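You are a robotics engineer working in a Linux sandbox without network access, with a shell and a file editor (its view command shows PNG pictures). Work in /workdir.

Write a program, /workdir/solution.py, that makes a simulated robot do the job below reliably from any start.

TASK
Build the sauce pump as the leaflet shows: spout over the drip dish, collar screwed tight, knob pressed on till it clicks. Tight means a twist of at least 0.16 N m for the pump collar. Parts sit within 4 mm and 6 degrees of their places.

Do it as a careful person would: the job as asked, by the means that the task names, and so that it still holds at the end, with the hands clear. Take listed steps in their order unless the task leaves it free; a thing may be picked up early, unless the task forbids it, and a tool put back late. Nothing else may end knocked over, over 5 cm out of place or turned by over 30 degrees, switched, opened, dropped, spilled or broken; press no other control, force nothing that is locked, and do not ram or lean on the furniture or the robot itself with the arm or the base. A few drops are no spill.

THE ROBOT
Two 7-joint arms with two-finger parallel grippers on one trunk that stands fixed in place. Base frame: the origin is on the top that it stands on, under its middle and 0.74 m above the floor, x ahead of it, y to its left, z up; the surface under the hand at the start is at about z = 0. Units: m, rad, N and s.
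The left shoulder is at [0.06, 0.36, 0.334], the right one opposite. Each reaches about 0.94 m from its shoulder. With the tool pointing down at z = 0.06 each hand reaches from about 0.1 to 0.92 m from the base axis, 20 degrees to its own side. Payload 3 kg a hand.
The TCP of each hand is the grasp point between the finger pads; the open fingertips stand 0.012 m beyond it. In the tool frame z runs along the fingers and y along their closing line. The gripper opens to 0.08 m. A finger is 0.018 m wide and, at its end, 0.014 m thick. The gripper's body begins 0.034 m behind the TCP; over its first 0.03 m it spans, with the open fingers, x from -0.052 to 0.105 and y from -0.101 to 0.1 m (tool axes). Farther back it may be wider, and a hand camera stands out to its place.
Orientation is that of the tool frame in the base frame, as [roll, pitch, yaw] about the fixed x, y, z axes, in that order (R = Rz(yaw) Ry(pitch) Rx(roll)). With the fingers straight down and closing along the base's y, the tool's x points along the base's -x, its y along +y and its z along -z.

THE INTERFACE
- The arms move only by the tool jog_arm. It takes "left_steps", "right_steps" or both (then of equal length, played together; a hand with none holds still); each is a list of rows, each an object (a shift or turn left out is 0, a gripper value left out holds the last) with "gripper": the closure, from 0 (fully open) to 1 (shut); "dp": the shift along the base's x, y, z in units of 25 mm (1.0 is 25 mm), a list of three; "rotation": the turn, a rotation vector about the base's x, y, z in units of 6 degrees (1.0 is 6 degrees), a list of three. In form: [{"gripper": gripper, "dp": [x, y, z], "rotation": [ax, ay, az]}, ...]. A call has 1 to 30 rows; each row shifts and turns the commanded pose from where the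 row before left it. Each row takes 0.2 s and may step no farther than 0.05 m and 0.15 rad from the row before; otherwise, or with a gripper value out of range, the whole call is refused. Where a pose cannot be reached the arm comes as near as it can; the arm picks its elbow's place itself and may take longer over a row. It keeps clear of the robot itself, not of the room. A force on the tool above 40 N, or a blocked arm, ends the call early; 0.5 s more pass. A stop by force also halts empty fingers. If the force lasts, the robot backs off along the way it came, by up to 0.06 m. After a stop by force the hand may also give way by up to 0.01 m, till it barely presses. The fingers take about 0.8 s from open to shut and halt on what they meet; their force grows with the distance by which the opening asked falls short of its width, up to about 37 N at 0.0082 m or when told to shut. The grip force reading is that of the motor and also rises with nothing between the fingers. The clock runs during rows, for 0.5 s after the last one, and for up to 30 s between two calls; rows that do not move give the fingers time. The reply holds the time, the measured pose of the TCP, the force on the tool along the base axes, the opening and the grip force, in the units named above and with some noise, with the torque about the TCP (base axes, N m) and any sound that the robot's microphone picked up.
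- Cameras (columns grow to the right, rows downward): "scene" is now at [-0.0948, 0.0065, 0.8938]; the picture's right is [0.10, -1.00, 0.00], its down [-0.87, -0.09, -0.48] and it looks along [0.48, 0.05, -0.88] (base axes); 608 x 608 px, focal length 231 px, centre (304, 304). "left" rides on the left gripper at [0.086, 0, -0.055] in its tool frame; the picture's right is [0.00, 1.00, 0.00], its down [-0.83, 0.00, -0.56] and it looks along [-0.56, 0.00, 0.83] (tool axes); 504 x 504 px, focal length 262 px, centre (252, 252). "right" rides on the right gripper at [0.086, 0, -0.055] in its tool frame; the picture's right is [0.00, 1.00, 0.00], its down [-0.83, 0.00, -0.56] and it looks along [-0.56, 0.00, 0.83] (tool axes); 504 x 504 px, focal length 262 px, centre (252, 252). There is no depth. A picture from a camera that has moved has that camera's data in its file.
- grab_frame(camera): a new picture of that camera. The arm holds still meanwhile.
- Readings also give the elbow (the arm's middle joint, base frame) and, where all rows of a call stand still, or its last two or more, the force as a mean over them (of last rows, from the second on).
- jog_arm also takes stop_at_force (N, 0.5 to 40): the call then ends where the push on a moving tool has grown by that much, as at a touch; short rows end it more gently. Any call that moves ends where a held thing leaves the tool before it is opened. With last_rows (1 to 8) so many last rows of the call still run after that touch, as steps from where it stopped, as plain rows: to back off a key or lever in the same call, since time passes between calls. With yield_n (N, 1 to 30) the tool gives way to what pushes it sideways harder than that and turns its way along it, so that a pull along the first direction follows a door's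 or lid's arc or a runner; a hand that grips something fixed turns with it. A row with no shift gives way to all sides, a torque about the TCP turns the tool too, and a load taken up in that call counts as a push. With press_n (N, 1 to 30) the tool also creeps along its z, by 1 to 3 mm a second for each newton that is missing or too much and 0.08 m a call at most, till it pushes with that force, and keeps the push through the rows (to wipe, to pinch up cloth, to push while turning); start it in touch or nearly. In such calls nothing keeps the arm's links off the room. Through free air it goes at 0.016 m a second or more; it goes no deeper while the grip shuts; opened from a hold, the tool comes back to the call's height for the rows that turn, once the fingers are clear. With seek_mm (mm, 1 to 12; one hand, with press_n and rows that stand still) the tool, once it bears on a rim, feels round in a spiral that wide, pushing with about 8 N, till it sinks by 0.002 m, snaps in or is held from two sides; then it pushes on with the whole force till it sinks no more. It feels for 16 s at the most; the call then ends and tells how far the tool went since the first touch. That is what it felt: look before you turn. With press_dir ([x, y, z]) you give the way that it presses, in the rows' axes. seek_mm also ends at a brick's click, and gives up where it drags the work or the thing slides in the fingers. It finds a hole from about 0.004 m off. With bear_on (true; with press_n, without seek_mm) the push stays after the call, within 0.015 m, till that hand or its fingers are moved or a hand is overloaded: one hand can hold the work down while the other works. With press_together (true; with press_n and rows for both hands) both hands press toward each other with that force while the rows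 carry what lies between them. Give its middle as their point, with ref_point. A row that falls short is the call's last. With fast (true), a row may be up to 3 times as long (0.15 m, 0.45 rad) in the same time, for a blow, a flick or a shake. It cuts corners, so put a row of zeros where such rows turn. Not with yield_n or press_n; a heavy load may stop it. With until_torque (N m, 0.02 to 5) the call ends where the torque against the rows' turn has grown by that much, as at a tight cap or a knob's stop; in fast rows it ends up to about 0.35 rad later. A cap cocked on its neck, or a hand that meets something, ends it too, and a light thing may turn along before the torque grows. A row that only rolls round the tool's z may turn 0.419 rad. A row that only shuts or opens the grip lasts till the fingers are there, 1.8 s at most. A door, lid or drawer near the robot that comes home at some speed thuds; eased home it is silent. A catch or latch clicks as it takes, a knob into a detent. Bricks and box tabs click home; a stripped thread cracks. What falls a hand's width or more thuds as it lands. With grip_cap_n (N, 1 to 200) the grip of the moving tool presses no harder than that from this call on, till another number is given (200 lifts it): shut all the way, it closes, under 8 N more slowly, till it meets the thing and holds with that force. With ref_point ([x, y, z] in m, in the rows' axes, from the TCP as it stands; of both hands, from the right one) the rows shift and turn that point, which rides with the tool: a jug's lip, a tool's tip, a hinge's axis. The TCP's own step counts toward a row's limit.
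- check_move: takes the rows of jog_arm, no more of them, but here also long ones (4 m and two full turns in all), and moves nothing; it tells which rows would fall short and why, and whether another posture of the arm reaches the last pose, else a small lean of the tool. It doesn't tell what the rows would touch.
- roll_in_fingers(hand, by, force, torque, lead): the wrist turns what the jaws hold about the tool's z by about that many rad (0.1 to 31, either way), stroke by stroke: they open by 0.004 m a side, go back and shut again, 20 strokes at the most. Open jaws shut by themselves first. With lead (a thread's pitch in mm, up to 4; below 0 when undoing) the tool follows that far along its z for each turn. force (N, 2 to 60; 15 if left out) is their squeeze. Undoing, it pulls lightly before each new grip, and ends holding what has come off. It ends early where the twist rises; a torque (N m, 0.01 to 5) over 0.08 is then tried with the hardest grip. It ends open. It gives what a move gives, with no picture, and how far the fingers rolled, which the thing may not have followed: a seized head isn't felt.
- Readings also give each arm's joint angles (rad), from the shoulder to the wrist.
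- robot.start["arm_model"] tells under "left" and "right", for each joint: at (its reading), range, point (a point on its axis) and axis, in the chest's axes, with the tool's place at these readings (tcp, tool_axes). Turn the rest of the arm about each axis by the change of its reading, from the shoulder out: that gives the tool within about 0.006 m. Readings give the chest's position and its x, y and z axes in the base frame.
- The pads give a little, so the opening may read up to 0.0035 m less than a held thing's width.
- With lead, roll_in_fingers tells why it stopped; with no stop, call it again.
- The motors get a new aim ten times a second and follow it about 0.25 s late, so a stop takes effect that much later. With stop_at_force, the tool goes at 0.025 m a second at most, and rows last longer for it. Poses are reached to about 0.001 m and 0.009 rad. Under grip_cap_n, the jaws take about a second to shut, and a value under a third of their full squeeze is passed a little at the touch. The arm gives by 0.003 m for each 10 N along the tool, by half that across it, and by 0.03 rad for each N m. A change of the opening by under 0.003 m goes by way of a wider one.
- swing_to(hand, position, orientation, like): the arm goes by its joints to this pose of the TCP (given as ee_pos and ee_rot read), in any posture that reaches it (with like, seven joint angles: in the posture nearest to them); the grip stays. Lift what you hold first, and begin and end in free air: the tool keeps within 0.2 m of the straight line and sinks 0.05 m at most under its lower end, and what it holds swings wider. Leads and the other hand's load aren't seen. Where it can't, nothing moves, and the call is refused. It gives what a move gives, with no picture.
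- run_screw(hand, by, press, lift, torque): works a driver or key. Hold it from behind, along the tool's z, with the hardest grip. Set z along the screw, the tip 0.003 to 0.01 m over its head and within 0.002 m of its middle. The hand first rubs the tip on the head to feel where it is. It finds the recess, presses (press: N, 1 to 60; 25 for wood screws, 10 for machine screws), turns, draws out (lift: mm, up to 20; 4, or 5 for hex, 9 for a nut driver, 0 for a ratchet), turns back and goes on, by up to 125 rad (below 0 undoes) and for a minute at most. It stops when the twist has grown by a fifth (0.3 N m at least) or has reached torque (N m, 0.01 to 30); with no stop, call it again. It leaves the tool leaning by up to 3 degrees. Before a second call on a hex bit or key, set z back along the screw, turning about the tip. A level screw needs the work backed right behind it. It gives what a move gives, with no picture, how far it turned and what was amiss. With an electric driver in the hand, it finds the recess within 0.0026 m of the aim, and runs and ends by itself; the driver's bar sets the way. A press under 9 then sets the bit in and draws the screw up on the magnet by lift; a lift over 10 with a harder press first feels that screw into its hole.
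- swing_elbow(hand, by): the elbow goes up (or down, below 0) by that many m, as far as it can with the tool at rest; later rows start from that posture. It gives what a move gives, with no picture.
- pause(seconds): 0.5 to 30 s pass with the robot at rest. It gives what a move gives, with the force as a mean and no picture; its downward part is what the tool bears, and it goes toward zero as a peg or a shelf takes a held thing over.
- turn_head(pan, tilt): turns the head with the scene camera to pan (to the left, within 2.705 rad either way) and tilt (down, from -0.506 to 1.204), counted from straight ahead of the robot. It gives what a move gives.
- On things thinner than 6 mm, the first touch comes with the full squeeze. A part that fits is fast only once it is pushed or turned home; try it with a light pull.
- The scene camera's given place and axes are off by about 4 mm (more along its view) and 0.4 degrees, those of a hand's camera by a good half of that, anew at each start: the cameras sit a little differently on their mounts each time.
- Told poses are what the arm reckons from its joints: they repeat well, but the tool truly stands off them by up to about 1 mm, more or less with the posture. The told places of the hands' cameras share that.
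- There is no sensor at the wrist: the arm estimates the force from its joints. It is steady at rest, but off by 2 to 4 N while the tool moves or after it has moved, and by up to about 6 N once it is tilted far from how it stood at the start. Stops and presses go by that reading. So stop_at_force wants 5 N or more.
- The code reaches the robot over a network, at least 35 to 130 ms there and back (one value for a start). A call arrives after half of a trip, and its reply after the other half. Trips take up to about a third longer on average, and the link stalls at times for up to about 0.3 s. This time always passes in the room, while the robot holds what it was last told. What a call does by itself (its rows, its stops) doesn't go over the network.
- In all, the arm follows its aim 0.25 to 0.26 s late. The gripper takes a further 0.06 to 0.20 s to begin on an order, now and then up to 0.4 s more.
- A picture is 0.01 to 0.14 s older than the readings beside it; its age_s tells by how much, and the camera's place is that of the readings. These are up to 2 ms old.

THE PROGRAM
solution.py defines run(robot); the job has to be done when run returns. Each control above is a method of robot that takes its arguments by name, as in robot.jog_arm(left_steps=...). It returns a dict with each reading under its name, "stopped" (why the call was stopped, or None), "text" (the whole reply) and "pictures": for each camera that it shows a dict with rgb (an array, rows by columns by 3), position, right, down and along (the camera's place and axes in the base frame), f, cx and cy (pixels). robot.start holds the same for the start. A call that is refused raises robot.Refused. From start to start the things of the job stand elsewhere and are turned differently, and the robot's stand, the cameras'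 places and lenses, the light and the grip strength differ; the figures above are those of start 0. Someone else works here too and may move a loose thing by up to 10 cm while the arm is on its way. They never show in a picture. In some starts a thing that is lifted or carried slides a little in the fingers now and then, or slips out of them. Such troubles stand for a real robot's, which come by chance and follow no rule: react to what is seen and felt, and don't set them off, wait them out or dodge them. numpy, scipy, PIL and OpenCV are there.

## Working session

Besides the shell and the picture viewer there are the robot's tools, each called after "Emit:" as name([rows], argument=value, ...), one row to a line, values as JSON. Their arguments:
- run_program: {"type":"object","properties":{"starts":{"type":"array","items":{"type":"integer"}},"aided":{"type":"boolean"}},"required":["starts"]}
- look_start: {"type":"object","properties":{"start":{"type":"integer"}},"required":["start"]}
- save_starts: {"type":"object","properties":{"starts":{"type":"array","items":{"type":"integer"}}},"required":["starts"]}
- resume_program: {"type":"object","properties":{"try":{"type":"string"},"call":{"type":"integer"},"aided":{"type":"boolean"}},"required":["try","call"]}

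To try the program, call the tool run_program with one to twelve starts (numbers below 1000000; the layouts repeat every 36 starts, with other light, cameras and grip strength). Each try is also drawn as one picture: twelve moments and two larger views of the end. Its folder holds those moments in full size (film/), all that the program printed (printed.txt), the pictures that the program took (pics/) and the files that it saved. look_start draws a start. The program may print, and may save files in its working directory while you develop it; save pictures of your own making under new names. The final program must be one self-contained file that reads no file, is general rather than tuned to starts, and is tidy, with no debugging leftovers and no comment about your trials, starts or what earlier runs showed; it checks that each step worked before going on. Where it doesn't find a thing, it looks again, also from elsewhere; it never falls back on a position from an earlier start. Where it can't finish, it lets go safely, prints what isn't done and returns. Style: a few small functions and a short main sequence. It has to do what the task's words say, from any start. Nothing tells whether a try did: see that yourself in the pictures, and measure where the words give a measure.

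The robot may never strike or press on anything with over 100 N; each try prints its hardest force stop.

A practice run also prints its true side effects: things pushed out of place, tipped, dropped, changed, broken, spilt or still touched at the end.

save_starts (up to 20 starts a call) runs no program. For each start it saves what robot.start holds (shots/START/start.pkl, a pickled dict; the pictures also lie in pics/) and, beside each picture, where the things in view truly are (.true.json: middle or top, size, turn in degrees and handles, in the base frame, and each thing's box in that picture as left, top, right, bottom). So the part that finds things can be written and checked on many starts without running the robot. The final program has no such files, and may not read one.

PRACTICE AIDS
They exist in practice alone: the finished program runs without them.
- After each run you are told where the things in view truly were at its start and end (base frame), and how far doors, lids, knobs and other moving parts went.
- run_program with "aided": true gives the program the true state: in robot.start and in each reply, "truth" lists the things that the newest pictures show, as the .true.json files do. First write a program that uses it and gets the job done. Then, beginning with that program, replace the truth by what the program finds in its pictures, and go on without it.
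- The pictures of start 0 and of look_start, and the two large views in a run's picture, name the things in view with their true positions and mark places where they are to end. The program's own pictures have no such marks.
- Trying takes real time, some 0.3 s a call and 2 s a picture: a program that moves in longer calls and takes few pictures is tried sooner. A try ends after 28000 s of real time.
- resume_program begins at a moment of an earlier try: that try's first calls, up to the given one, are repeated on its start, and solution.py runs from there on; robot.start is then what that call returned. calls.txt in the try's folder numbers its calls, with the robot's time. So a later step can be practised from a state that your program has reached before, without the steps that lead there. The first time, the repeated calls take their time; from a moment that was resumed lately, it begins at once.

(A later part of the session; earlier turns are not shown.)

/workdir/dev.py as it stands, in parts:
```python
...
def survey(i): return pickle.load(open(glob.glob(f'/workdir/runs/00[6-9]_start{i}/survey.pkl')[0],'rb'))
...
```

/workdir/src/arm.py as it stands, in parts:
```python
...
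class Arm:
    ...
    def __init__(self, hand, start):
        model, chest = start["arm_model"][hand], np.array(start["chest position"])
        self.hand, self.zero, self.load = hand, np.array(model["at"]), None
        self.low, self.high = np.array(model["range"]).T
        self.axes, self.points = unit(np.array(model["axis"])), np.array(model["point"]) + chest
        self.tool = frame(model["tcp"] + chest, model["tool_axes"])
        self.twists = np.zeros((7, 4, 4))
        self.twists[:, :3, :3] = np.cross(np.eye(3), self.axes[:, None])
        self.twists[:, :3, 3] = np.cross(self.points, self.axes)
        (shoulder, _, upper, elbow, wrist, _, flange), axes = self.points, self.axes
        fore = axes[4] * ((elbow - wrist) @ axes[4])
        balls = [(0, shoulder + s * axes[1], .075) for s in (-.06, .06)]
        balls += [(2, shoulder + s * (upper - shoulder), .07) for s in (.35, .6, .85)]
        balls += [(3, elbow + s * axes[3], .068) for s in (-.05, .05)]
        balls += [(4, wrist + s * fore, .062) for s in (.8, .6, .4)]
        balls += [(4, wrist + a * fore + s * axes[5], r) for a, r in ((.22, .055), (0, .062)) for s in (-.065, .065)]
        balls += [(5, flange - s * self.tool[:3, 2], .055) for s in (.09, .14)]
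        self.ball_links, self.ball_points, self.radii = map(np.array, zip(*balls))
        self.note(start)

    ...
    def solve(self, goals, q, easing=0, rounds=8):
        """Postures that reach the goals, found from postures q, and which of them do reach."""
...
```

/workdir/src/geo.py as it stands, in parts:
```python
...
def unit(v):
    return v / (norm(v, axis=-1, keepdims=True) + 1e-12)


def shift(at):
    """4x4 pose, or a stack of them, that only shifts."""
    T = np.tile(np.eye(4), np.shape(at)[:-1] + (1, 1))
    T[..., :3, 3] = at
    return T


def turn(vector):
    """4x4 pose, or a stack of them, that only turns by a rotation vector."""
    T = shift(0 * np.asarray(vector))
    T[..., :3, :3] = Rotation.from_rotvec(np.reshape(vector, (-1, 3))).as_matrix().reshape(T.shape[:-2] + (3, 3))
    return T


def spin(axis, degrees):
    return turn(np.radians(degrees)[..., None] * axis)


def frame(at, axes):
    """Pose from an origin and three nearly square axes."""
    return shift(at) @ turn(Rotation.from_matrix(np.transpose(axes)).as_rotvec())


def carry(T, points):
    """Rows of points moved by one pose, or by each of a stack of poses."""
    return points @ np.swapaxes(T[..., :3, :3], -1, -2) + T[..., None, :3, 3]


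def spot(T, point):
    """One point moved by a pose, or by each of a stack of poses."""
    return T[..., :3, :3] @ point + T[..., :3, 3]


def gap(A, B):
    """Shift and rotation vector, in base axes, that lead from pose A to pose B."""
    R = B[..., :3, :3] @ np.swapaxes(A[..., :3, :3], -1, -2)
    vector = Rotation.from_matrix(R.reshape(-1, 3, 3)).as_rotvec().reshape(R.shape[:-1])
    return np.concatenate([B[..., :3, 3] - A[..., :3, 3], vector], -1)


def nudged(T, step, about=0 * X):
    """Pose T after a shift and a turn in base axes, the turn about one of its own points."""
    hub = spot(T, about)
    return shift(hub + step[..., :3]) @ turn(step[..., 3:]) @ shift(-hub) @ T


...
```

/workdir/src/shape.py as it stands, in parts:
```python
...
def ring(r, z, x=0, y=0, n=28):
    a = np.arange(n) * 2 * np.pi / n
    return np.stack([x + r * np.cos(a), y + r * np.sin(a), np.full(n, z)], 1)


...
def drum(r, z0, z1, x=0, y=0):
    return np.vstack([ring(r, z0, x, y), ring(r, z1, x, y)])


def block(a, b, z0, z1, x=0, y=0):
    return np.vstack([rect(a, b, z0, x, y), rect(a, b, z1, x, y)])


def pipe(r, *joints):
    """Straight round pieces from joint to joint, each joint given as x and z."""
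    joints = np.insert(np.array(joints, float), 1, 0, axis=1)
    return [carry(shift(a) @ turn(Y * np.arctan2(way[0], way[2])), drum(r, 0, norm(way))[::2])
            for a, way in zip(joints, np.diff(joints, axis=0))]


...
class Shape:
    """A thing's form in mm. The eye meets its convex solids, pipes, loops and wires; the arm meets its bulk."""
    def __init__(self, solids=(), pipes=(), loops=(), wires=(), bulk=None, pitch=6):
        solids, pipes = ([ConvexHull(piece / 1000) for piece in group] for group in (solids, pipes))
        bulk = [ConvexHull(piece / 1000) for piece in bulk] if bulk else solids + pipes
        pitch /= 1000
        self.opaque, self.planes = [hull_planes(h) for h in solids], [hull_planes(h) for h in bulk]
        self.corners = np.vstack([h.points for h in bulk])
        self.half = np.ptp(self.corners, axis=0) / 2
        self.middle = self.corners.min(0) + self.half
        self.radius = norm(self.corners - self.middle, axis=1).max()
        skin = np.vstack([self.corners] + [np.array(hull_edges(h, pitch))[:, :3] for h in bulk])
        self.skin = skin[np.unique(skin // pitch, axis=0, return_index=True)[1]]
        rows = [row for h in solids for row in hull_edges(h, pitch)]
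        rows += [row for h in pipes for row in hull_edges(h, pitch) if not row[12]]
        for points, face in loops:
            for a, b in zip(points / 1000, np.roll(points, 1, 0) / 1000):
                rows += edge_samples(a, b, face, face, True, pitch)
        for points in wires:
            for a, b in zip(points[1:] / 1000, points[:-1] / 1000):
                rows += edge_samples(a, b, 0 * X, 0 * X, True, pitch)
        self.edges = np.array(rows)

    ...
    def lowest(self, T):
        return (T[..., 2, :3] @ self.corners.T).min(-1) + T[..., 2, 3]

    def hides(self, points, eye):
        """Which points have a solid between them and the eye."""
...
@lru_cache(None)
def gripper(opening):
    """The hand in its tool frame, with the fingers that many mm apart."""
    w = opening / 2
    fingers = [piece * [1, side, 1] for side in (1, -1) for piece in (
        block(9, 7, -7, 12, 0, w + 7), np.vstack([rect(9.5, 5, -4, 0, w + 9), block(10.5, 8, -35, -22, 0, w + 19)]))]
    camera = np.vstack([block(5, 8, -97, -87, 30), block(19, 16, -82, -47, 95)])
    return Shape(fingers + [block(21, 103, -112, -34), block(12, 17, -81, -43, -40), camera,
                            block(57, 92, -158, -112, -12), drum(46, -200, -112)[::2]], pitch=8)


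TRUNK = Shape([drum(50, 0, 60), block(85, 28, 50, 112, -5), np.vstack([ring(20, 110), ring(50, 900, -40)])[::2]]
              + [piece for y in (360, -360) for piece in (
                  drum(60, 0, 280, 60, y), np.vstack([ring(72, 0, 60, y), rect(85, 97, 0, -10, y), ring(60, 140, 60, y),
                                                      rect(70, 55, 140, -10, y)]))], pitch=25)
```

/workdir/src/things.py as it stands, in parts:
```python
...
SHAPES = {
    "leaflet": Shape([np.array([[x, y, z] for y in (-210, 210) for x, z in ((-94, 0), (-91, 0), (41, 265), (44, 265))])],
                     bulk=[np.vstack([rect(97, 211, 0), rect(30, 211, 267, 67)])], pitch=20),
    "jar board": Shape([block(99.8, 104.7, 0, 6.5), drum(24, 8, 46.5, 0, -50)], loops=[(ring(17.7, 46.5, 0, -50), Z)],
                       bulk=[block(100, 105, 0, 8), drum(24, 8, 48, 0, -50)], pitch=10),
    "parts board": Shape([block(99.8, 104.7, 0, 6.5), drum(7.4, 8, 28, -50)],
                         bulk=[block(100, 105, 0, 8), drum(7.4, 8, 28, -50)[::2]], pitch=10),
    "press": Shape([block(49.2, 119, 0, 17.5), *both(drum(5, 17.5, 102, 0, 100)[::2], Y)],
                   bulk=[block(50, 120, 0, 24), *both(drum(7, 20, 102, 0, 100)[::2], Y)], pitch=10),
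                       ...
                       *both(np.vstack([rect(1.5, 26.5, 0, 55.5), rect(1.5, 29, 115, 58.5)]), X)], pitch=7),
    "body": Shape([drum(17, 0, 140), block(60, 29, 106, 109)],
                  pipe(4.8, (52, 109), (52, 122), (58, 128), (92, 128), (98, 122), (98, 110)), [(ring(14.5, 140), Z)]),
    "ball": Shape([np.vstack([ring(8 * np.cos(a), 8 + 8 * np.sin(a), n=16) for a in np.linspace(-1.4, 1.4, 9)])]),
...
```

Emit:
resume_program(try="016_start7", call=147, aided=true)

```text
start 7: the program ran to its end; ended at 347 s after 35 calls; force stops 0; side effects: pump knob is still touched; picture: runs/018_start7/film.png
truly, at the start (base frame, m): pump stand middle [0.313, 0.085, 0.05], turned -88.0 degrees; sauce jar middle [0.409, 0.386, 0.066], turned 88.0 degrees; pump body middle [0.311, 0.24, 0.078], turned -90.0 degrees; valve ball middle [0.399, -0.032, 0.008], turned -126.0 degrees; pump spring middle [0.411, -0.126, 0.046], turned 99.0 degrees; pump plunger middle [0.181, -0.273, 0.052], turned 146.0 degrees; pump collar middle [0.137, -0.205, 0.009], turned -14.0 degrees; pump knob middle [0.37, -0.204, 0.023], turned -59.0 degrees; pump leaflet middle [0.592, 0.115, 0.133], turned -93.0 degrees; pump jar board middle [0.332, 0.29, 0.024], turned -90.0 degrees; pump parts board middle [0.351, -0.195, 0.014], turned -95.0 degrees; press base middle [0.432, -0.49, 0.051], turned -90.0 degrees
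truly, at the end (base frame, m): pump stand middle [0.313, 0.085, 0.05], turned -88.0 degrees; sauce jar middle [0.342, 0.086, 0.073], turned 90.0 degrees; pump body middle [0.322, 0.086, 0.097], turned -90.0 degrees; pump plunger middle [0.343, 0.086, 0.162], turned 97.0 degrees; pump collar middle [0.343, 0.086, 0.163], turned -104.0 degrees; pump knob middle [0.343, 0.086, 0.217], turned -88.0 degrees; pump leaflet middle [0.592, 0.115, 0.133], turned -93.0 degrees; pump jar board middle [0.332, 0.29, 0.024], turned -90.0 degrees; pump parts board middle [0.351, -0.195, 0.014], turned -95.0 degrees
1.2] M [ 0.28 -0.21 -0.03] w 0.0369 [ 0.0002 -0.0002  0.0002 -0.0026 -0.0006  0.0005]
    knob hover knob [0.342, 0.087, 0.245] -88.0 0 [0.231, 0.26]
    want [0.3421 0.0871 0.2443]
down left [0.3429 0.086  0.2246] F [-0.6 -0.3  0.5] M [ 0.11 -0.17  0.11] w 0.0369 None
    part z 0.20218669032112563
    down knob [0.342, 0.087, 0.218] -88.0 0 [0.203, 0.232]
    down plunger [0.342, 0.087, 0.162] 97.0 0 [0.11, 0.214]
push left [0.3432 0.0857 0.2236] F [-0.4 -0.8  1.8] M [ 0.08 -0.21  0.09] w 0.0369 ['heard: snap']
push left [0.3434 0.0855 0.2236] F [-1.1  0.   5.2] M [ 0.11 -0.15  0.08] w 0.0369 []
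push left [0.3437 0.0858 0.2236] F [-1.6 -1.   6.8] M [ 0.15 -0.14  0.07] w 0.0369 []
push left [0.3441 0.0853 0.2234] F [-2.   1.2 12.4] M [ 0.05 -0.04  0.06] w 0.0369 []
push left [0.3439 0.0852 0.2234] F [-1.6  1.6 14.8] M [ 0.06 -0.04  0.07] w 0.0369 []
push left [0.3442 0.0847 0.2234] F [-2.1  1.9 19.9] M [ 0.1  -0.08  0.06] w 0.0369 []
push left [0.3446 0.0842 0.2234] F [-1.6  1.4 21.7] M [ 0.1  -0.09  0.03] w 0.0369 []
push left [0.3449 0.0841 0.2234] F [-2.9  1.7 27.6] M [ 0.12 -0.1  -0.02] w 0.0369 []
push left [0.3449 0.0838 0.2232] F [-2.9  1.9 29.9] M [ 0.16 -0.1  -0.03] w 0.0369 []
push left [0.3451 0.0836 0.2229] F [-4.1  0.9 32.3] M [ 0.14 -0.15 -0.04] w 0.0369 []
    pressed knob [0.344, 0.085, 0.216] -88.0 1 [0.202, 0.231]
    pressed plunger [0.344, 0.085, 0.162] 97.0 1 [0.11, 0.214]
dict_keys(['stopped', 'text', 't', 'left_ee_pos', 'left_ee_rot', 'left_ft_force', 'left_ft_torque', 'left_grip_width', 'left_grasp_force', 'left_joint angles', 'left_elbow', 'right_ee_pos', 'right_ee_rot', 'right_ft_force', 'right_ft_torque', 'right_grip_width', 'right_grasp_force', 'right_joint angles', 'right_elbow', "left joints allow a turn about the tool's z of", 'chest position', 'chest axes', 'head pan, tilt', 'truth', 'pictures'])
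pull left [0.3452 0.0841 0.2229] F [-2.7  0.  25.9] M [ 0.1  -0.13 -0.04] w 0.0369 []
pull left [0.3451 0.084  0.2229] F [-1.6 -0.1 21.8] M [ 0.14 -0.16 -0.04] w 0.0369 []
pull left [0.3448 0.0842 0.2229] F [-0.7 -1.  16.3] M [ 0.16 -0.18 -0.03] w 0.0369 []
pull left [0.3444 0.085  0.2227] F [ 0.5 -0.9 11.5] M [ 0.12 -0.13 -0.06] w 0.0369 []
pull left [0.3443 0.085  0.2228] F [ 0.6 -1.1  7. ] M [ 0.13 -0.17 -0.05] w 0.0369 []
pull left [0.3435 0.0855 0.2227] F [ 0.2 -2.2  1.4] M [ 0.22 -0.23 -0.05] w 0.0369 []
    pulled knob [0.343, 0.086, 0.217] -88.0 0 [0.202, 0.231]
    pulled plunger [0.343, 0.086, 0.162] 97.0 0 [0.11, 0.214]
```

```bash
cd /workdir
cat > src/see.py <<'E'


# ---------------------------------------------------------------- seeing

LENS = frame([.086, 0, -.055], [[0, 1, 0], [-.828, 0, -.5607], [-.5607, 0, .828]])


def blur(image, sigma):
    return cv2.GaussianBlur(image, (0, 0), sigma)


def sample(image, uv):
    """Image values at rows of pixel places; zero outside the picture."""
    out = cv2.remap(image, uv.reshape(-1, uv.shape[-2], 2).astype(np.float32) - .5, None, cv2.INTER_LINEAR)
    return out.reshape(uv.shape[:-1] + image.shape[2:])


def edge_map(rgb):
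    """Strength and direction of the edges, the direction as a doubled angle."""
    tone = blur(np.log(rgb.astype(np.float32) + 25), .6)
    gx, gy = (cv2.Scharr(tone, -1, *d) / 32 for d in ((1, 0), (0, 1)))
    field = np.dstack([(gy * gy - gx * gx).sum(2), -2 * (gx * gy).sum(2)])
    energy = (gx * gx + gy * gy).sum(2)
    return field / (.5 * energy + blur(energy, 2) + .0015)[..., None]


def agreement(edges, way):
    """How well sampled edges agree with these directions, from -1 to 1."""
    u, v = way[..., 0], way[..., 1]
    return (edges[..., 0] * (u * u - v * v) + 2 * edges[..., 1] * u * v) / (u * u + v * v + 1e-9)


class View:
    """One picture of a hand's camera, with the hand that is in front of it."""

    def __init__(self, picture, arm):
        self.arm, self.rgb, self.edges = arm, picture["rgb"], edge_map(picture["rgb"])
        self.told = frame(picture["position"], [picture[k] for k in ("right", "down", "along")])
        self.f, self.centre = picture["f"], np.array([picture["cx"], picture["cy"]])
        self.tool = self.told @ inv(LENS)
        self.screens = [(gripper(round(1000 * arm.opening), seen=True), self.tool)]

    @property
    def T(self):
        return self.told @ self.arm.mount

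    def project(self, local):
        return self.centre + self.f * local[..., :2] / np.maximum(local[..., 2:], 1e-3)

    def pixels(self, points):
        return self.project(carry(inv(self.T), points))

    def shows(self, points, others=()):
        """Which points lie in the picture and are not behind the hand or the other things."""
        seen = (np.abs(self.pixels(points) - self.centre) < self.centre - 4).all(-1)
        for shape, T in [*self.screens, *others]:
            own = carry(inv(T), np.vstack([points, self.T[:3, 3]]))
            own, eye = own[:-1], own[-1]
            way = eye - own
            reach = np.clip(((shape.middle - own) * way).sum(1) / (way * way).sum(1), 0, 1)
            near = seen & (norm(own + reach[:, None] * way - shape.middle, axis=1) < shape.radius)
            if near.any():
                seen[near] = ~shape.hides(own[near], eye)
        return seen

    def outline(self, shape, T, others, steps):
        """Visible edge points of a shape, their normals and lengths in pixels, and the agreement across them."""
        points, along, length = shape.outline(spot(inv(T), self.T[:3, 3]))
        seen = self.shows(carry(T, points), others)
        if not seen.any():
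            return np.zeros((0, 3)), np.zeros((0, 2)), np.zeros(0), np.zeros((0, len(steps)))
        points, ahead = carry(T, points[seen]), carry(T, points[seen] + 1e-4 * along[seen])
        uv = self.pixels(points)
        way = unit(self.pixels(ahead) - uv)
        normal = way[:, ::-1] * [1, -1]
        profile = agreement(sample(self.edges, uv[:, None] + steps[:, None] * normal[:, None]), way[:, None])
        return points, normal, length[seen] * self.f / norm(points - self.T[:3, 3], axis=1), profile

    def offsets(self, shape, T, others, reach):
        """Per edge point: pixels to the nearest fitting edge, a weight, and the effect of moving the point."""
        steps = np.arange(-2 * reach - 1, 2 * reach + 1.1, .5)
        points, normal, length, profile = self.outline(shape, T, others, steps)
        lower, mid, upper = profile[:, :-2], profile[:, 1:-1], profile[:, 2:]
        merit = mid * (mid >= np.maximum(lower, upper)) * np.exp(-.5 * (steps[1:-1] / reach) ** 2)
        pick = np.arange(len(points)), merit.argmax(1)
        bend = np.maximum(2 * mid[pick] - lower[pick] - upper[pick], 1e-6)
        offset = steps[1:-1][pick[1]] + np.clip(.25 * (upper[pick] - lower[pick]) / bend, -.5, .5)
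        p = carry(inv(self.T), points)
        slope = np.column_stack([normal, -(normal * p[:, :2]).sum(1) / p[:, 2]]) * self.f / p[:, 2:]
        return points, offset, np.maximum(merit[pick], 0) * np.minimum(length, 8) / 8, slope @ self.T[:3, :3].T


def lever(points, slope, hub):
    """Effect on each edge point of shifts, and of turns about a hub."""
    return np.hstack([slope, np.cross(points - hub, slope)])


def fit(shape, T, views, others, slack, reaches=(4, 3, 3, 2, 2, 1.5, 1, 1), axes=np.eye(4), hub=None):
    """Pull a shape's outline onto the pictures' edges; slack is how far pose T may be off along the axes."""
    hub, first, A = shape.middle if hub is None else hub, T, np.kron(np.eye(2), axes[:3, :3])
    stiff = A @ np.diag(1 / np.square(slack)) @ A.T
    for reach in reaches:
        H, g = stiff.copy(), stiff @ gap(T @ shift(hub), first @ shift(hub))
        for view in views:
            points, offset, weight, slope = view.offsets(shape, T, others, reach)
            J = lever(points, slope, spot(T, hub))
            H, g = H + (J.T * weight) @ J, g + (J.T * weight) @ offset
        T = nudged(T, np.linalg.solve(H, g), hub)
    return T


def support(shape, T, views, others):
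    """Mean agreement of the pictures' edges with the visible outline, and that outline's length in pixels."""
    total = size = 0.0
    for view in views:
        _, _, length, profile = view.outline(shape, T, others, np.array([-.6, 0, .6]))
        total, size = total + profile.max(1) @ length, size + length.sum()
    return total / (size + 20), size
E
python3 - <<'E'
s=open('/workdir/src/shape.py').read()
s=s.replace('''def gripper(opening):
    """The hand in its tool frame, with the fingers that many mm apart."""
    w = opening / 2
''','''def gripper(opening, seen=False):
    """The hand in its tool frame with the fingers that many mm apart, or as much of it as its camera sees."""
    w = opening / 2
''').replace('''    camera = np.vstack([block(5''','''    if seen:
        return Shape([piece * [1.12, 1, 1] + Z for piece in fingers] + [block(24, 103, -112, -33)], pitch=99)
    camera = np.vstack([block(5''')
open('/workdir/src/shape.py','w').write(s)
s=open('/workdir/src/arm.py').read()
s=s.replace('self.hand, self.zero, self.load = hand, np.array(model["at"]), None','self.hand, self.zero, self.load, self.mount = hand, np.array(model["at"]), None, np.eye(4)')
open('/workdir/src/arm.py','w').write(s)
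E
cat > dev2.py <<'E'
import pickle,json,glob,time,sys,os
for f in os.environ.get('SRC','geo shape things see arm bench plan').split(): exec(compile(open(f'/workdir/src/{f}.py').read(),f+'.py','exec'))
np.set_printoptions(precision=4,suppress=True,linewidth=160)
class Fake:
    class Refused(Exception): pass
    def __init__(s,i): s.start=pickle.load(open(f'/workdir/shots/{i}/start.pkl','rb'))
class Cam:
    def __init__(s,hand): s.hand=hand; s.mount=np.eye(4); s.opening=.08
NAMES={'pump stand':'stand','sauce jar':'jar','pump body':'body','valve ball':'ball','pump spring':'spring','pump plunger':'plunger','pump collar':'collar','pump knob':'knob','pump leaflet':'leaflet','pump parts board':'parts board','pump jar board':'jar board','press base':'press'}
def surveyed(i): return pickle.load(open(glob.glob(f'/workdir/runs/00[6-9]_start{i}/survey.pkl')[0],'rb'))
def truth(i):
    t={NAMES[x['name']]:x for x in json.load(open(f'/workdir/shots/{i}/pics/000_scene.true.json'))['things']}
    for c,p,r in surveyed(i):
        for x in (r or {}).get('truth',[]): t.setdefault(NAMES.get(x['name'],x['name']),x)
    return t
def sviews(i,cams=None):
    cams=cams or {h:Cam(h) for h in('left','right')}
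    return [View(p,cams[c]) for c,p,r in surveyed(i)[1:9]],cams
def draw(v,items,s=3,box=None,col=(255,0,255)):
    im=cv2.resize(v.rgb[...,::-1],None,fx=s,fy=s,interpolation=cv2.INTER_CUBIC)
    for sh,T in items:
        p,n,l,_=v.outline(sh,T,[o for o in items if o[0] is not sh],np.zeros(1))
        for (x,y),(a,b) in zip(v.pixels(p)*s-.5,n):
            cv2.line(im,(int((x-2*b)*16),int((y+2*a)*16)),(int((x+2*b)*16),int((y-2*a)*16)),col,1,cv2.LINE_AA,4)
    if box is not None:
        c,w=box; c=v.pixels(np.array(c)[None])[0]*s
        im=cv2.getRectSubPix(im,(w,w),tuple(map(float,c)))
    return im[::-1,::-1].copy()
def grid(I,n,path='/workdir/v/a.png'):
    I=list(I)
    while len(I)%n: I.append(I[0]*0)
    cv2.imwrite(path,np.vstack([np.hstack(I[k:k+n]) for k in range(0,len(I),n)]))
E
cat > t7.py <<'E'
exec(open('dev2.py').read())
C,W=pickle.load(open('cal.pkl','rb'))[7]
cams={h:Cam(h) for h in C}
for h in C: cams[h].mount=shift(C[h][:3])@turn(C[h][3:])
L=pickle.load(open('runs/012_start7/log.pkl','rb'))
I=[]
for tag,h,p,tr,T,o in L:
    if tag in('body pre','body hover','body done','ball hover','plunger done','plunger hover'):
        cams[h].opening=o; v=View(p,cams[h]); t=[x for x in tr if x['name']=='pump body'][0]
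        P=shift(t['centre'])@spin(Z,t['yaw']-90)@shift([-.021,0,-.07])
        P=fit(SHAPES['body'],P,[v],[],[.001,.001,.0003,.002,.002,.02],(2,1.5,1,1))
        I.append(draw(v,[(SHAPES['body'],P)],2.5,(spot(P,np.array([.015,0,.11])),620)))
grid(I,3)
E
python3 t7.py
```

```text
(no output)
```

View /workdir/v/a.png

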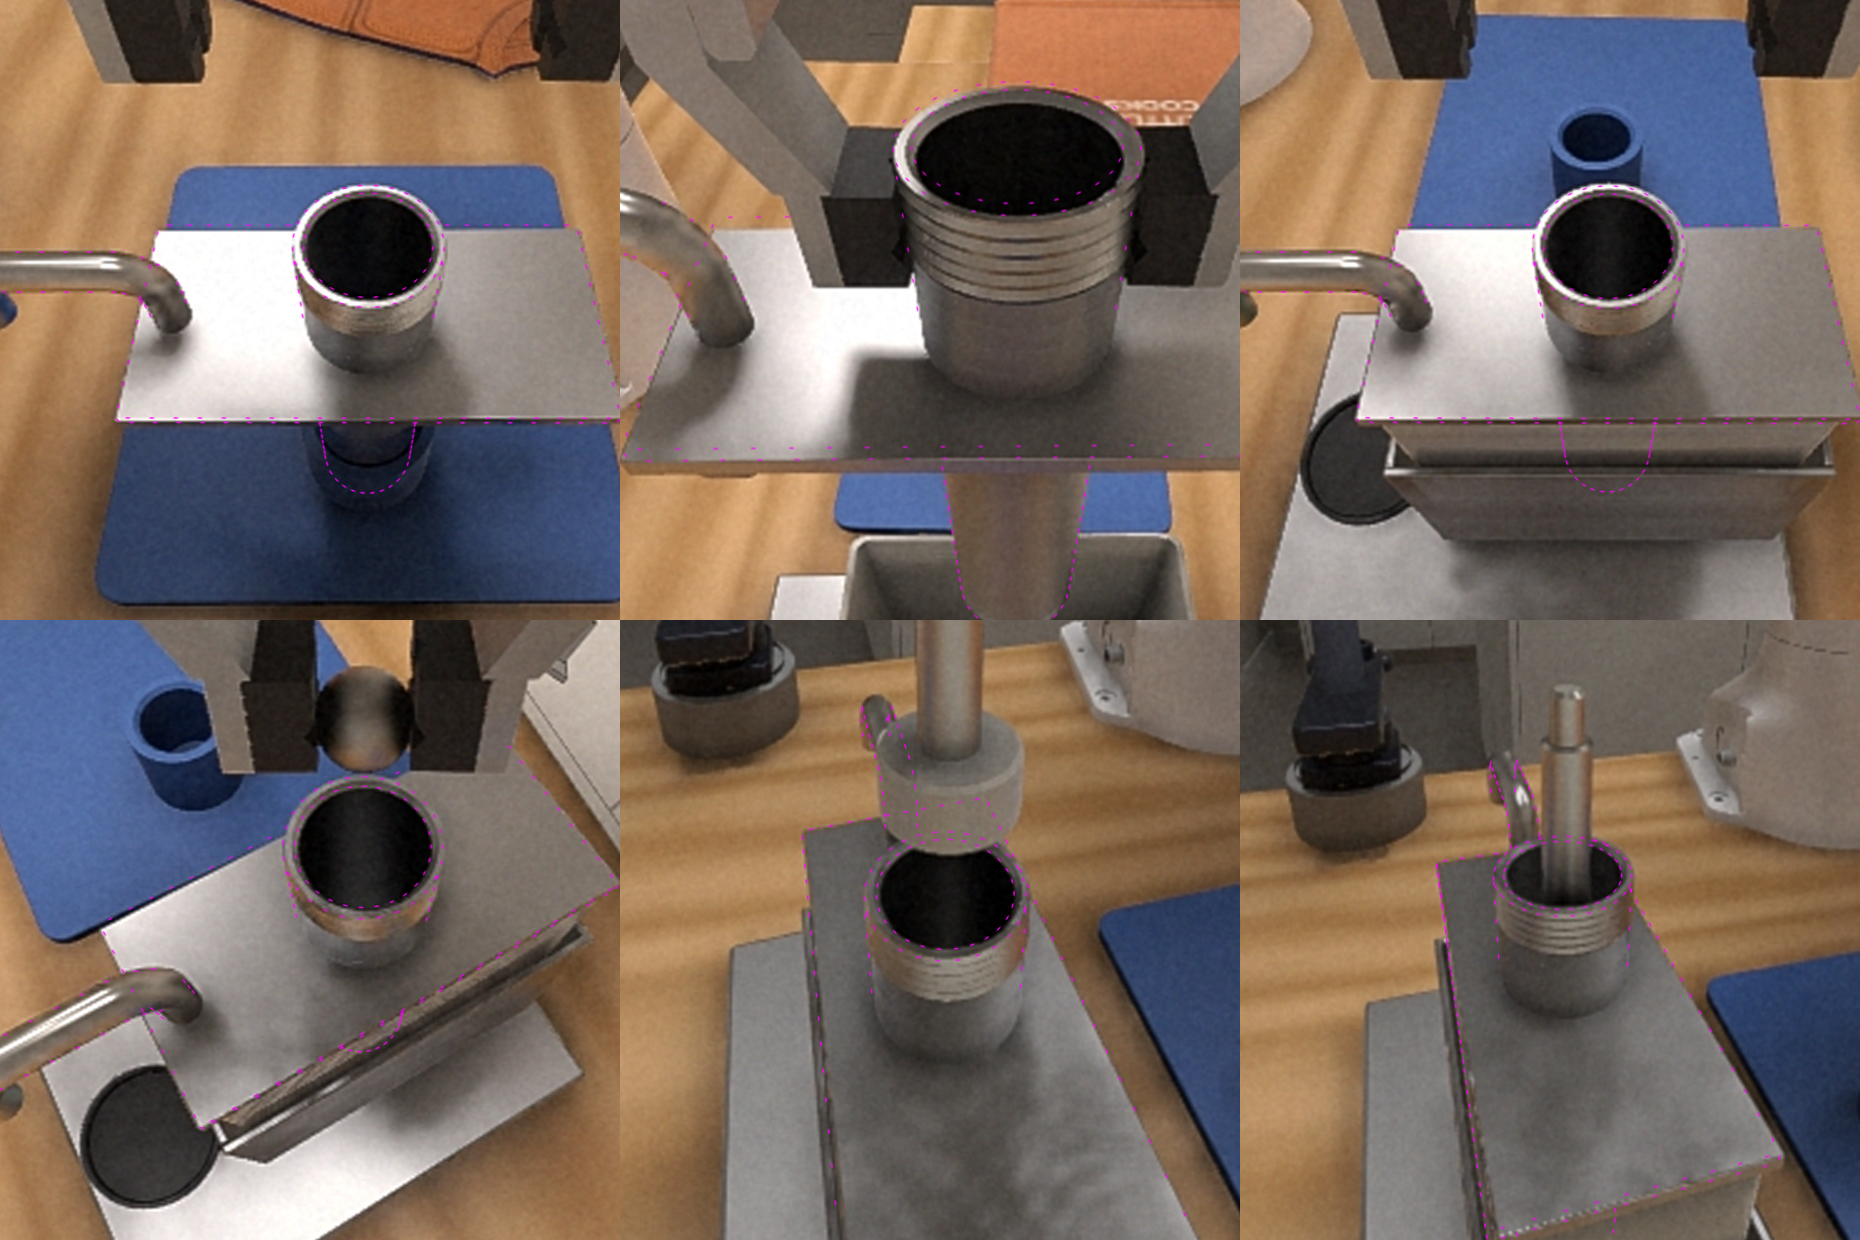

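```bash
cd /workdir && python3 - <<'E'
s=open('/workdir/src/things.py').read()
s=s.replace('''Shape([drum(17, 0, 140), block(60, 29, 106, 109)],
                  pipe(4.8, (52, 109), (52, 122), (58, 128), (92, 128), (98, 122), (98, 110)), [(ring(14.5, 140), Z)]),''',
'''Shape([drum(16.7, 0, 139.5), block(61.9, 29, 103, 106)],
                  pipe(4.8, (52, 106), (52, 122), (58, 128), (92, 128), (98, 122), (98, 110)), [(ring(14.4, 139.5), Z)]),''')
open('/workdir/src/things.py','w').write(s)
E
cat > t8.py <<'E'
exec(open('dev2.py').read())
def colours(rgb):
    r,g,b=np.moveaxis(blur(rgb.astype(np.float32),.8)+12,2,0)
    blue=(b>1.25*r)&(b>1.08*g); green=(g>1.2*r)&(g>1.15*b); wood=(r>1.52*b)&(r>g)
    plain=~(blue|green|wood)
    return blue,green,wood,plain,plain&(np.maximum(r,b)<95)
I=[]
for i,k in ((0,2),(1,2),(3,5),(9,6),(13,1),(17,6),(21,0),(28,5),(30,2),(33,6),(34,1),(16,5)):
    v=sviews(i)[0][k]; m=colours(v.rgb); im=np.zeros((504,504,3),np.uint8)
    for mask,c in zip(m,[(255,80,0),(0,200,0),(60,110,160),(220,220,220),(40,40,40)]): im[mask]=c
    e=norm(blur(v.edges,1.5),axis=2); im[(e>.35)&m[2]]=(0,0,255)
    I.append(cv2.resize(np.vstack([v.rgb[::-1,::-1,::-1][100:],im[::-1,::-1][100:]]),None,fx=.62,fy=.62,interpolation=cv2.INTER_AREA))
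grid(I,6)
E
python3 t8.py
```

```text
(no output)
```

View /workdir/v/a.png

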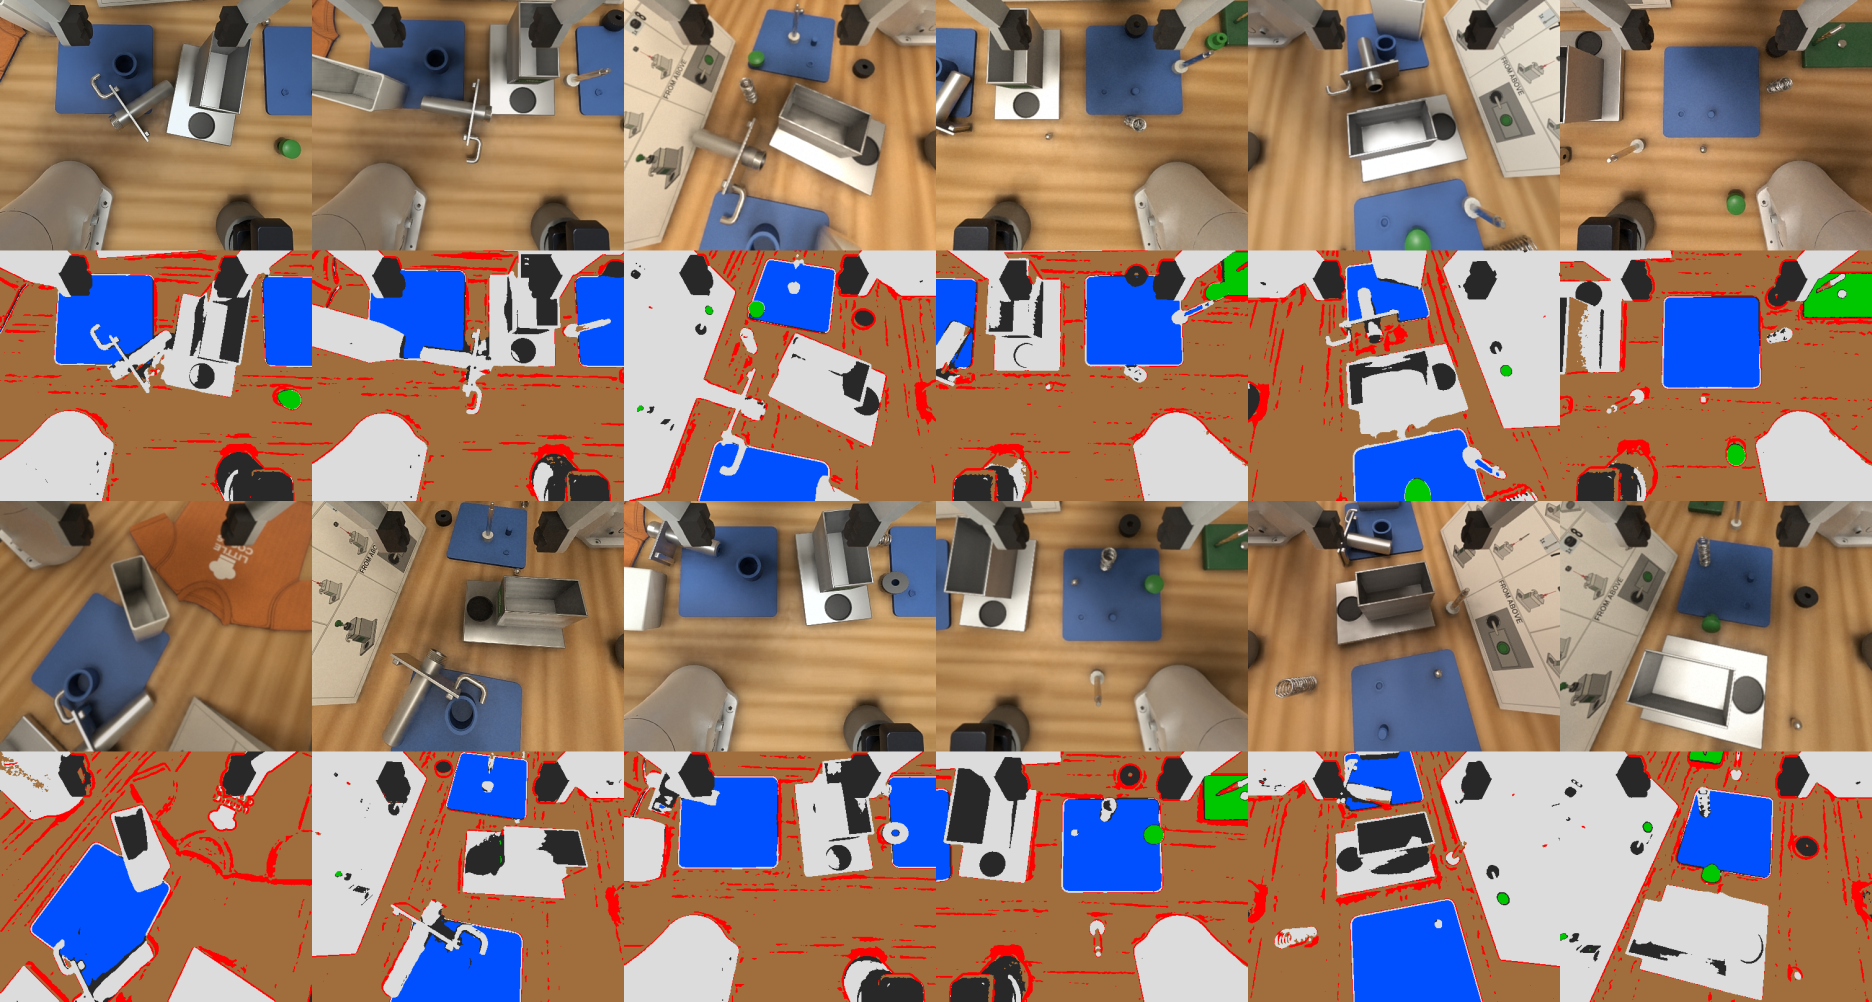

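```bash
cd /workdir && cat > src/find.py <<'E'


# ---------------------------------------------------------------- finding

FLAT, LOOSE = (.02, .02, .0003, .002, .002, .2), (.01, .01, .002, .12, .12, .3)
SIGHTS = unit(np.array([ring(np.sqrt(1 - z * z), z, n=233)[89 * i % 233] for i, z in enumerate(np.linspace(-1, 1, 233))]))


def colour_mask(rgb, colour):
    r, g, b = np.moveaxis(blur(rgb.astype(np.float32), .8) + 12, 2, 0)
    blue, green = (b > 1.2 * r) & (b > 1.05 * g), (g > 1.2 * r) & (g > 1.15 * b)
    warmth = r / b
    wood = warmth > .72 * np.median(np.r_[warmth[(warmth > 1.45) & (r < 1.6 * g)], 2])
    mask = {"blue": blue, "green": green, "plain": ~(blue | green | wood)}[colour]
    return cv2.morphologyEx(mask.astype(np.uint8), cv2.MORPH_OPEN, np.ones((3, 3)))


def unexplained(view, known):
    """Mask of the pixels that show neither the robot nor a known thing."""
    mask = np.ones(view.rgb.shape[:2], np.uint8)
    for shape, T in [*view.screens, (TRUNK, np.eye(4)), *known]:
        for piece in shape.pieces:
            local = carry(inv(view.T) @ T, piece)
            if (local[:, 2] > .005).sum() > 2:
                cv2.fillConvexPoly(mask, cv2.convexHull(view.project(local[local[:, 2] > .005]).astype(np.int32)), 0)
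    return cv2.erode(mask, np.ones((3, 3))).astype(np.float32)


@lru_cache(None)
def sketches(shape):
    """For each line of sight, some points of the outline and then a point just beside each along its edge."""
    found = []
    for sight in SIGHTS:
        points, along, length = shape.outline(shape.middle + .35 * sight)
        pick = np.searchsorted(np.cumsum(length), np.linspace(.01, .99, 44) * length.sum())
        found.append(np.vstack([points[pick], points[pick] + .002 * along[pick]]))
    return np.array(found, np.float32)


def rough_scores(shape, poses, view, field):
    """For each pose, the summed agreement with the spread edges and the share of the outline in sight."""
    local = (inv(view.T) @ poses).astype(np.float32)
    sight = (spot(local, shape.middle)[:, None] @ local[:, :3, :3])[:, 0] @ -SIGHTS.T
    uv = view.project(carry(local, sketches(shape)[sight.argmax(1)]))
    seen = sample(field, uv[:, :44])
    return agreement(seen, uv[:, 44:] - uv[:, :44]).mean(1), seen[..., 2].mean(1)


def floor_height(things, places):
    """Height of the table or board under each place."""
    places = places * [1, 1, 0] + .004 * Z
    on = [SHAPES[n].distance(carry(inv(T), places)) < 0 for n, T in things.items() if "board" in n]
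    return .008 * np.any([np.zeros(len(places), bool)] + on, 0)


def guesses(name, attitudes, views, things):
    """The likeliest few poses of a thing that rests somewhere in one of these attitudes."""
    shape, (colour, core, _) = SHAPES[name], LOOKS[name]
    step = np.clip(shape.radius / 13, .004, .02)
    known = [(SHAPES[n], T) for n, T in things.items() if "board" not in n]
    fields, distances = [], []
    for view in views:
        mask = unexplained(view, known)
        spread = blur(view.edges * mask[..., None], 430 * step)
        fields.append(np.dstack([spread / (norm(spread, axis=2, keepdims=True) + .0012 / step), mask]))
        distances.append(cv2.distanceTransform(1 - colour_mask(view.rgb, colour), cv2.DIST_L2, 3))
    poses, table = [], np.insert(np.mgrid[-.06:.7:step, -.66:.7:step].reshape(2, -1).T, 2, 0, axis=1)
    table[:, 2] = floor_height(things if name in PARTS else {}, table)
    for attitude, turns in attitudes:
        attitude = attitude @ shift(-np.divide(core, 1000))
        places, votes = table - Z * shape.lowest(attitude), np.zeros((2, len(table)))
        for view, field, distance in zip(views, fields, distances):
            uv = view.pixels(places).reshape(-1, len(np.arange(-.66, .7, step)), 2)
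            coloured = sample(distance, uv) < 1 + 160 * shape.radius
            votes += (sample(field[..., 2], uv) > .9).ravel() * np.array([coloured, ~coloured]).reshape(2, -1)
        places = places[votes[0] > votes[1]]
        poses.append((shift(places)[:, None] @ spin(Z, turns) @ attitude).reshape(-1, 4, 4))
    poses = np.concatenate(poses)
    total, seen = np.zeros((2, len(poses)))
    for view, field in zip(views, fields):
        inside = np.flatnonzero((np.abs(view.pixels(spot(poses, shape.middle)) / view.centre - 1) < 1 + 2 * shape.radius).all(1))
        for part in np.array_split(inside, 1 + len(inside) // 3000) if len(inside) else ():
            more, share = rough_scores(shape, poses[part], view, field)
            total[part] += more
            seen[part] += share
    score, best, marks = total / (seen + .8), [], carry(poses, shape.middle + np.eye(3) * shape.half)
    while len(best) < 12 and (score > .05).any():
        best.append(score.argmax())
        score[norm(marks - marks[best[-1]], axis=2).max(1) < 3 * step] = 0
    return poses[best]


def settle(name, T, views, things, reaches=(4, 3, 3, 2, 2, 1.5, 1, 1)):
    """The best fit of a thing near pose T, and its support."""
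    shape, others = SHAPES[name], [(SHAPES[n], P) for n, P in things.items() if n != name]
    views = [view for view in views if view.shows(carry(T, shape.corners)).any()]
    tries = T @ spin(Z, np.arange(0, 360, 90 if name == "spring" else 360))
    fits = [fit(shape, T, views, others, LOOSE if name in PARTS else FLAT, reaches) for T in tries]
    return max(((support(shape, T, views, others)[0], T) for T in fits), key=lambda found: found[0])


def search(name, views, things, attitudes):
    step = np.clip(SHAPES[name].radius / 13, .004, .02)
    reaches = np.geomspace(3 + 300 * step, 1, 7)
    return sorted((settle(name, T, views, things, reaches) for T in guesses(name, attitudes, views, things)), key=lambda f: -f[0])


def calibrate(arms, views, things):
    """Fit the cameras' mounts together with the places of the big flat things."""
    names = [name for name in things if name not in PARTS]
    for reach in (3, 2, 2, 1.5, 1, 1):
        H = np.diag(np.r_[np.tile([.002] * 3 + [.004] * 3, 2), np.tile([.05, .05, .0002, .001, .001, .5], len(names))] ** -2.)
        g = H[:, :12] @ np.concatenate([gap(arm.mount, np.eye(4)) for arm in arms])
        for k, name in enumerate(names):
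            others = [(SHAPES[n], T) for n, T in things.items() if n != name]
            for view in views:
                points, offset, weight, slope = view.offsets(SHAPES[name], things[name], others, reach)
                J = np.zeros((len(points), len(H) // 6, 6))
                J[:, arms.index(view.arm)] = -lever(points, slope, view.T[:3, 3]) @ np.kron(np.eye(2), view.T[:3, :3])
                J[:, 2 + k] = lever(points, slope, things[name][:3, 3])
                J = J.reshape(len(points), len(H))
                H, g = H + (J.T * weight) @ J, g + (J.T * weight) @ offset
        steps = np.linalg.solve(H, g).reshape(-1, 6)
        for arm, step in zip(arms, steps):
            arm.mount = nudged(arm.mount, step)
        for name, step in zip(names, steps[2:]):
            things[name] = nudged(things[name], step * [1, 1, 0, 0, 0, 1])
E
cat >> src/things.py <<'E'
PARTS = ("jar", "body", "ball", "spring", "plunger", "collar", "knob")
ALL, HALF, ONE = np.arange(0, 360, 8), np.arange(0, 180, 8), np.zeros(1)
LOOKS = {  # colour, a point of that colour in mm, and the ways it rests: tilt about its x, turns on the table
    "leaflet": ("plain", (-60, 0, 66), [(0, np.arange(-36, 37, 4))]),
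    "jar board": ("blue", (0, 0, 8), [(0, ALL)]),
    "parts board": ("blue", (0, 0, 8), [(0, ALL)]),
    "press": ("green", (0, 0, 15), [(0, HALF)]),
    "stand": ("plain", (0, 0, 70), [(0, ALL)]),
    "jar": ("plain", (0, 0, 60), [(0, HALF), (91, ALL)]),
    "body": ("plain", (0, 0, 100), [(0, ALL), (83, ALL), (-83, ALL)]),
    "knob": ("green", (0, 0, 18), [(0, ONE), (180, ONE), (62, ALL[::3])]),
    "collar": ("plain", (0, 0, 9), [(0, ONE), (180, ONE), (90, ALL[::2])]),
    "plunger": ("plain", (0, 0, 8), [(0, ONE), (96, ALL)]),
    "spring": ("plain", (0, 0, 37), [(0, ONE), (90, HALF)]),
    "ball": ("plain", (0, 0, 8), [(0, ONE)]),
}
E
python3 - <<'E'
s=open('/workdir/src/shape.py').read()
s=s.replace("self.corners = np.vstack([h.points for h in bulk])","self.pieces, self.corners = [h.points for h in solids + pipes or bulk], np.vstack([h.points for h in bulk])")
open('/workdir/src/shape.py','w').write(s)
E
sed -i 's/things see arm/things see find arm/' dev2.py
cat > ev1.py <<'E'
import os; os.environ['OMP_NUM_THREADS']=os.environ['OPENBLAS_NUM_THREADS']='1'
exec(open('dev2.py').read()); cv2.setNumThreads(1)
def err(n,T,t):
    c=spot(T,SHAPES[n].middle if n!='body' else np.array([.021,0,.07])); return norm(c-t['centre'])*1000
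for i in map(int,sys.argv[1:]):
    V,cams=sviews(i); t=truth(i); W={}; out=[]; t0=time.time()
    for n in LOOKS:
        t1=time.time()
        F=search(n,V,W,[(spin(X,a),b) for a,b in LOOKS[n][2]])
        if not F: out.append(f'{n}:NONE'); continue
        W[n]=F[0][1]
        if n=='stand': calibrate(list(cams.values()),V,W)
        e=err(n,W[n],t[n]) if n in t else -1
        other=[s for s,T in F if norm(spot(T,SHAPES[n].middle)-spot(W[n],SHAPES[n].middle))>.02]
        out.append(f"{n[:2]+n[-1]} {F[0][0]:.2f}/{max(other+[0]):.2f} {e:.0f}{'!!' if e>4 else ''}"+(f" {time.time()-t1:.1f}s" if len(sys.argv)<4 else ''))
    print(i,round(time.time()-t0),' '.join(out).replace('0.','.'),flush=True)
    pickle.dump((W,{h:c.mount for h,c in cams.items()}),open(f'fits/{i}.pkl','wb'))
E
mkdir -p fits; python3 ev1.py 7 0
```

```text
7 31 let .94/.25 1 1.2s jad .69/.49 486!! 2.1s pad .87/.53 1 2.2s prs .81/.48 2 .8s std .81/.58 1 2.8s jar .74/.51 1 3.7s boy .77/.67 1 6.1s knb .82/.00 1 .9s cor .93/.57 2 1.6s plr .66/.34 2 4.1s spg .41/.30 1 4.7s bal .34/.24 4 .5s
0 29 let .80/.29 2 1.0s jad .64/.51 2 1.8s pad .66/.58 1 1.9s prs .75/.53 -1 .7s std .62/.48 2 2.7s jar .79/.43 2 4.1s boy .67/.61 1 6.1s knb .84/.00 1 .9s cor .85/.59 1 1.5s plr .64/.41 2 3.9s spg .31/.29 237!! 4.2s bal .35/.34 -1 .5s
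```

```bash
cd /workdir && python3 - <<'E'
s=open('/workdir/src/things.py').read()
a=s.index('    "jar board": Shape'); b=s.index('    "press": Shape')
s=s[:a]+'''    "board": Shape([block(99.8, 104.7, 0, 6.5)], bulk=[block(100, 105, 0, 8)], pitch=10),
    "cup": Shape([drum(24, 8, 46.5)], loops=[(ring(17.7, 46.5), Z)], bulk=[drum(24, 8, 48)]),
    "peg": Shape([drum(7.4, 8, 27.5)], pitch=4),
'''+s[b:]
s=s.replace('''    "jar board": ("blue", (0, 0, 8), [(0, ALL)]),
    "parts board": ("blue", (0, 0, 8), [(0, ALL)]),
''','''    "board": ("blue", (0, 0, 8), [(0, HALF)]),
    "second board": ("blue", (0, 0, 8), [(0, HALF)]),
''').replace('''    "body": ("plain"''','''    "cup": ("blue", (0, 22, 46), [(0, ONE)]),
    "body": ("plain"''').replace('''    "plunger": ("plain"''','''    "plunger": ("plain"''').replace('PARTS = (','SHAPES["second board"] = SHAPES["board"]\nPARTS = (')
s=s.replace('''    "ball": ("plain", (0, 0, 8), [(0, ONE)]),\n''','''    "ball": ("plain", (0, 0, 8), [(0, ONE)]),\n    "peg": ("blue", (0, 0, 27), [(0, ONE)]),\n''')
open('/workdir/src/things.py','w').write(s)
s=open('/workdir/src/find.py').read()
s=s.replace('''known = [(SHAPES[n], T) for n, T in things.items() if "board" not in n]''','''known = [(SHAPES[n], T) for n, T in things.items() if "board" in name or "board" not in n and n != "cup"]''')
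s=s.replace("table[:, 2] = floor_height(things if name in PARTS else {}, table)","table[:, 2] = floor_height(things, table) * (name not in (\"board\", \"second board\", \"leaflet\", \"press\", \"stand\"))")
open('/workdir/src/find.py','w').write(s)
s=open('/workdir/ev1.py').read()
s=s.replace("e=err(n,W[n],t[n]) if n in t else -1","""e=err(n,W[n],t[n]) if n in t else -1
        if 'board' in n: e=min(norm(W[n][:2,3]-t[m]['centre'][:2]) for m in('jar board','parts board') if m in t)*1000
        if n in('cup','peg'): e=abs(norm(W[n][:2,3]-t['jar board' if n=='cup' else 'parts board']['centre'][:2])*1000-50)""")
open('/workdir/ev1.py','w').write(s)
E
(python3 ev1.py $(seq 0 2 35) > ev_a.txt 2>&1 &) ; python3 ev1.py $(seq 1 2 35) > ev_b.txt 2>&1; sleep 20; cat ev_a.txt ev_b.txt | sort -n | python3 -c "
import sys,re
for l in sys.stdin:
    print(l.split()[0],' '.join(m.group(0) for m in re.finditer(r'\w+ \.\d+/\.\d+ -?\d+!!|\w+:NONE',l)) if l[0].isdigit() else l)"
```

```text
0 spg .32/.29 237!!
1 spg .31/.24 475!!
2 
3 let .28/.24 436!! spg .35/.26 250!!
4 spg .26/.22 182!! bal .28/.24 390!!
5 cor .67/.39 7!!
6 
7 cup .28/.25 452!!
8 let .24/.23 338!! spg .31/.25 210!! bal .50/.37 715!!
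9 spg .26/.23 310!! bal .57/.49 728!!
10 spg .31/.28 206!!
11 sed .51/.35 5!!
12 spg .24/.23 156!! bal .38/.36 821!!
13 spg .36/.35 5!! bal .50/.44 860!!
14 
15 let .73/.24 8!! cor .65/.56 6!! spg .28/.21 176!!
16 jar .63/.39 4!! spg .41/.40 130!!
17 boy .61/.57 4!!
18 cup .23/.21 522!! plr .44/.29 22!!
19 spg .42/.31 594!!
20 cup .29/.21 423!! spg .26/.23 402!!
21 let .22/.22 456!! bal .53/.45 1004!!
22 cup .23/.21 25!! bal .38/.37 486!!
23 spg .47/.41 13!!
24 spg .25/.23 488!! bal .54/.36 939!!
25 cup .37/.28 380!!
26 spg .37/.33 258!! bal .44/.42 241!!
27 cor .69/.67 368!! spg .22/.22 252!!
28 let .66/.26 7!! bal .45/.43 765!!
29 
30 let .75/.24 7!! cor .64/.64 5!! spg .46/.42 20!!
31 spg .26/.25 486!!
32 jar .64/.36 4!! spg .28/.26 383!!
33 prs .67/.45 4!! spg .32/.32 433!! bal .45/.41 740!!
34 
35 boy .58/.45 42!! spg .29/.28 254!! bal .48/.44 984!!
```

```bash
cd /workdir && cat > t9.py <<'E'
exec(open('dev2.py').read())
I=[]
for i in (1,3,9,12,19,26,13,28):
    W,M=pickle.load(open(f'fits/{i}.pkl','rb')); V,cams=sviews(i); t=truth(i)
    for h in M: cams[h].mount=M[h]
    oth=[(SHAPES[n],T) for n,T in W.items() if n not in('spring','ball')]
    for n,cnt,z in (('spring',4,2.6),('ball',3,5),('false',1,5)):
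        c=np.array(t[n]['centre']) if n!='false' else W['ball'][:3,3]+.008*Z
        vs=[v for v in V if v.shows(c[None],oth)[0]]; vs=sorted(vs,key=lambda v:norm(v.T[:3,3]-c))[:cnt]
        I+=[draw(v,[],z,(c,200)) for v in vs]+[np.zeros((200,200,3),np.uint8)]*(cnt-len(vs))
grid(I,8)
E
python3 t9.py
```

```text
(no output)
```

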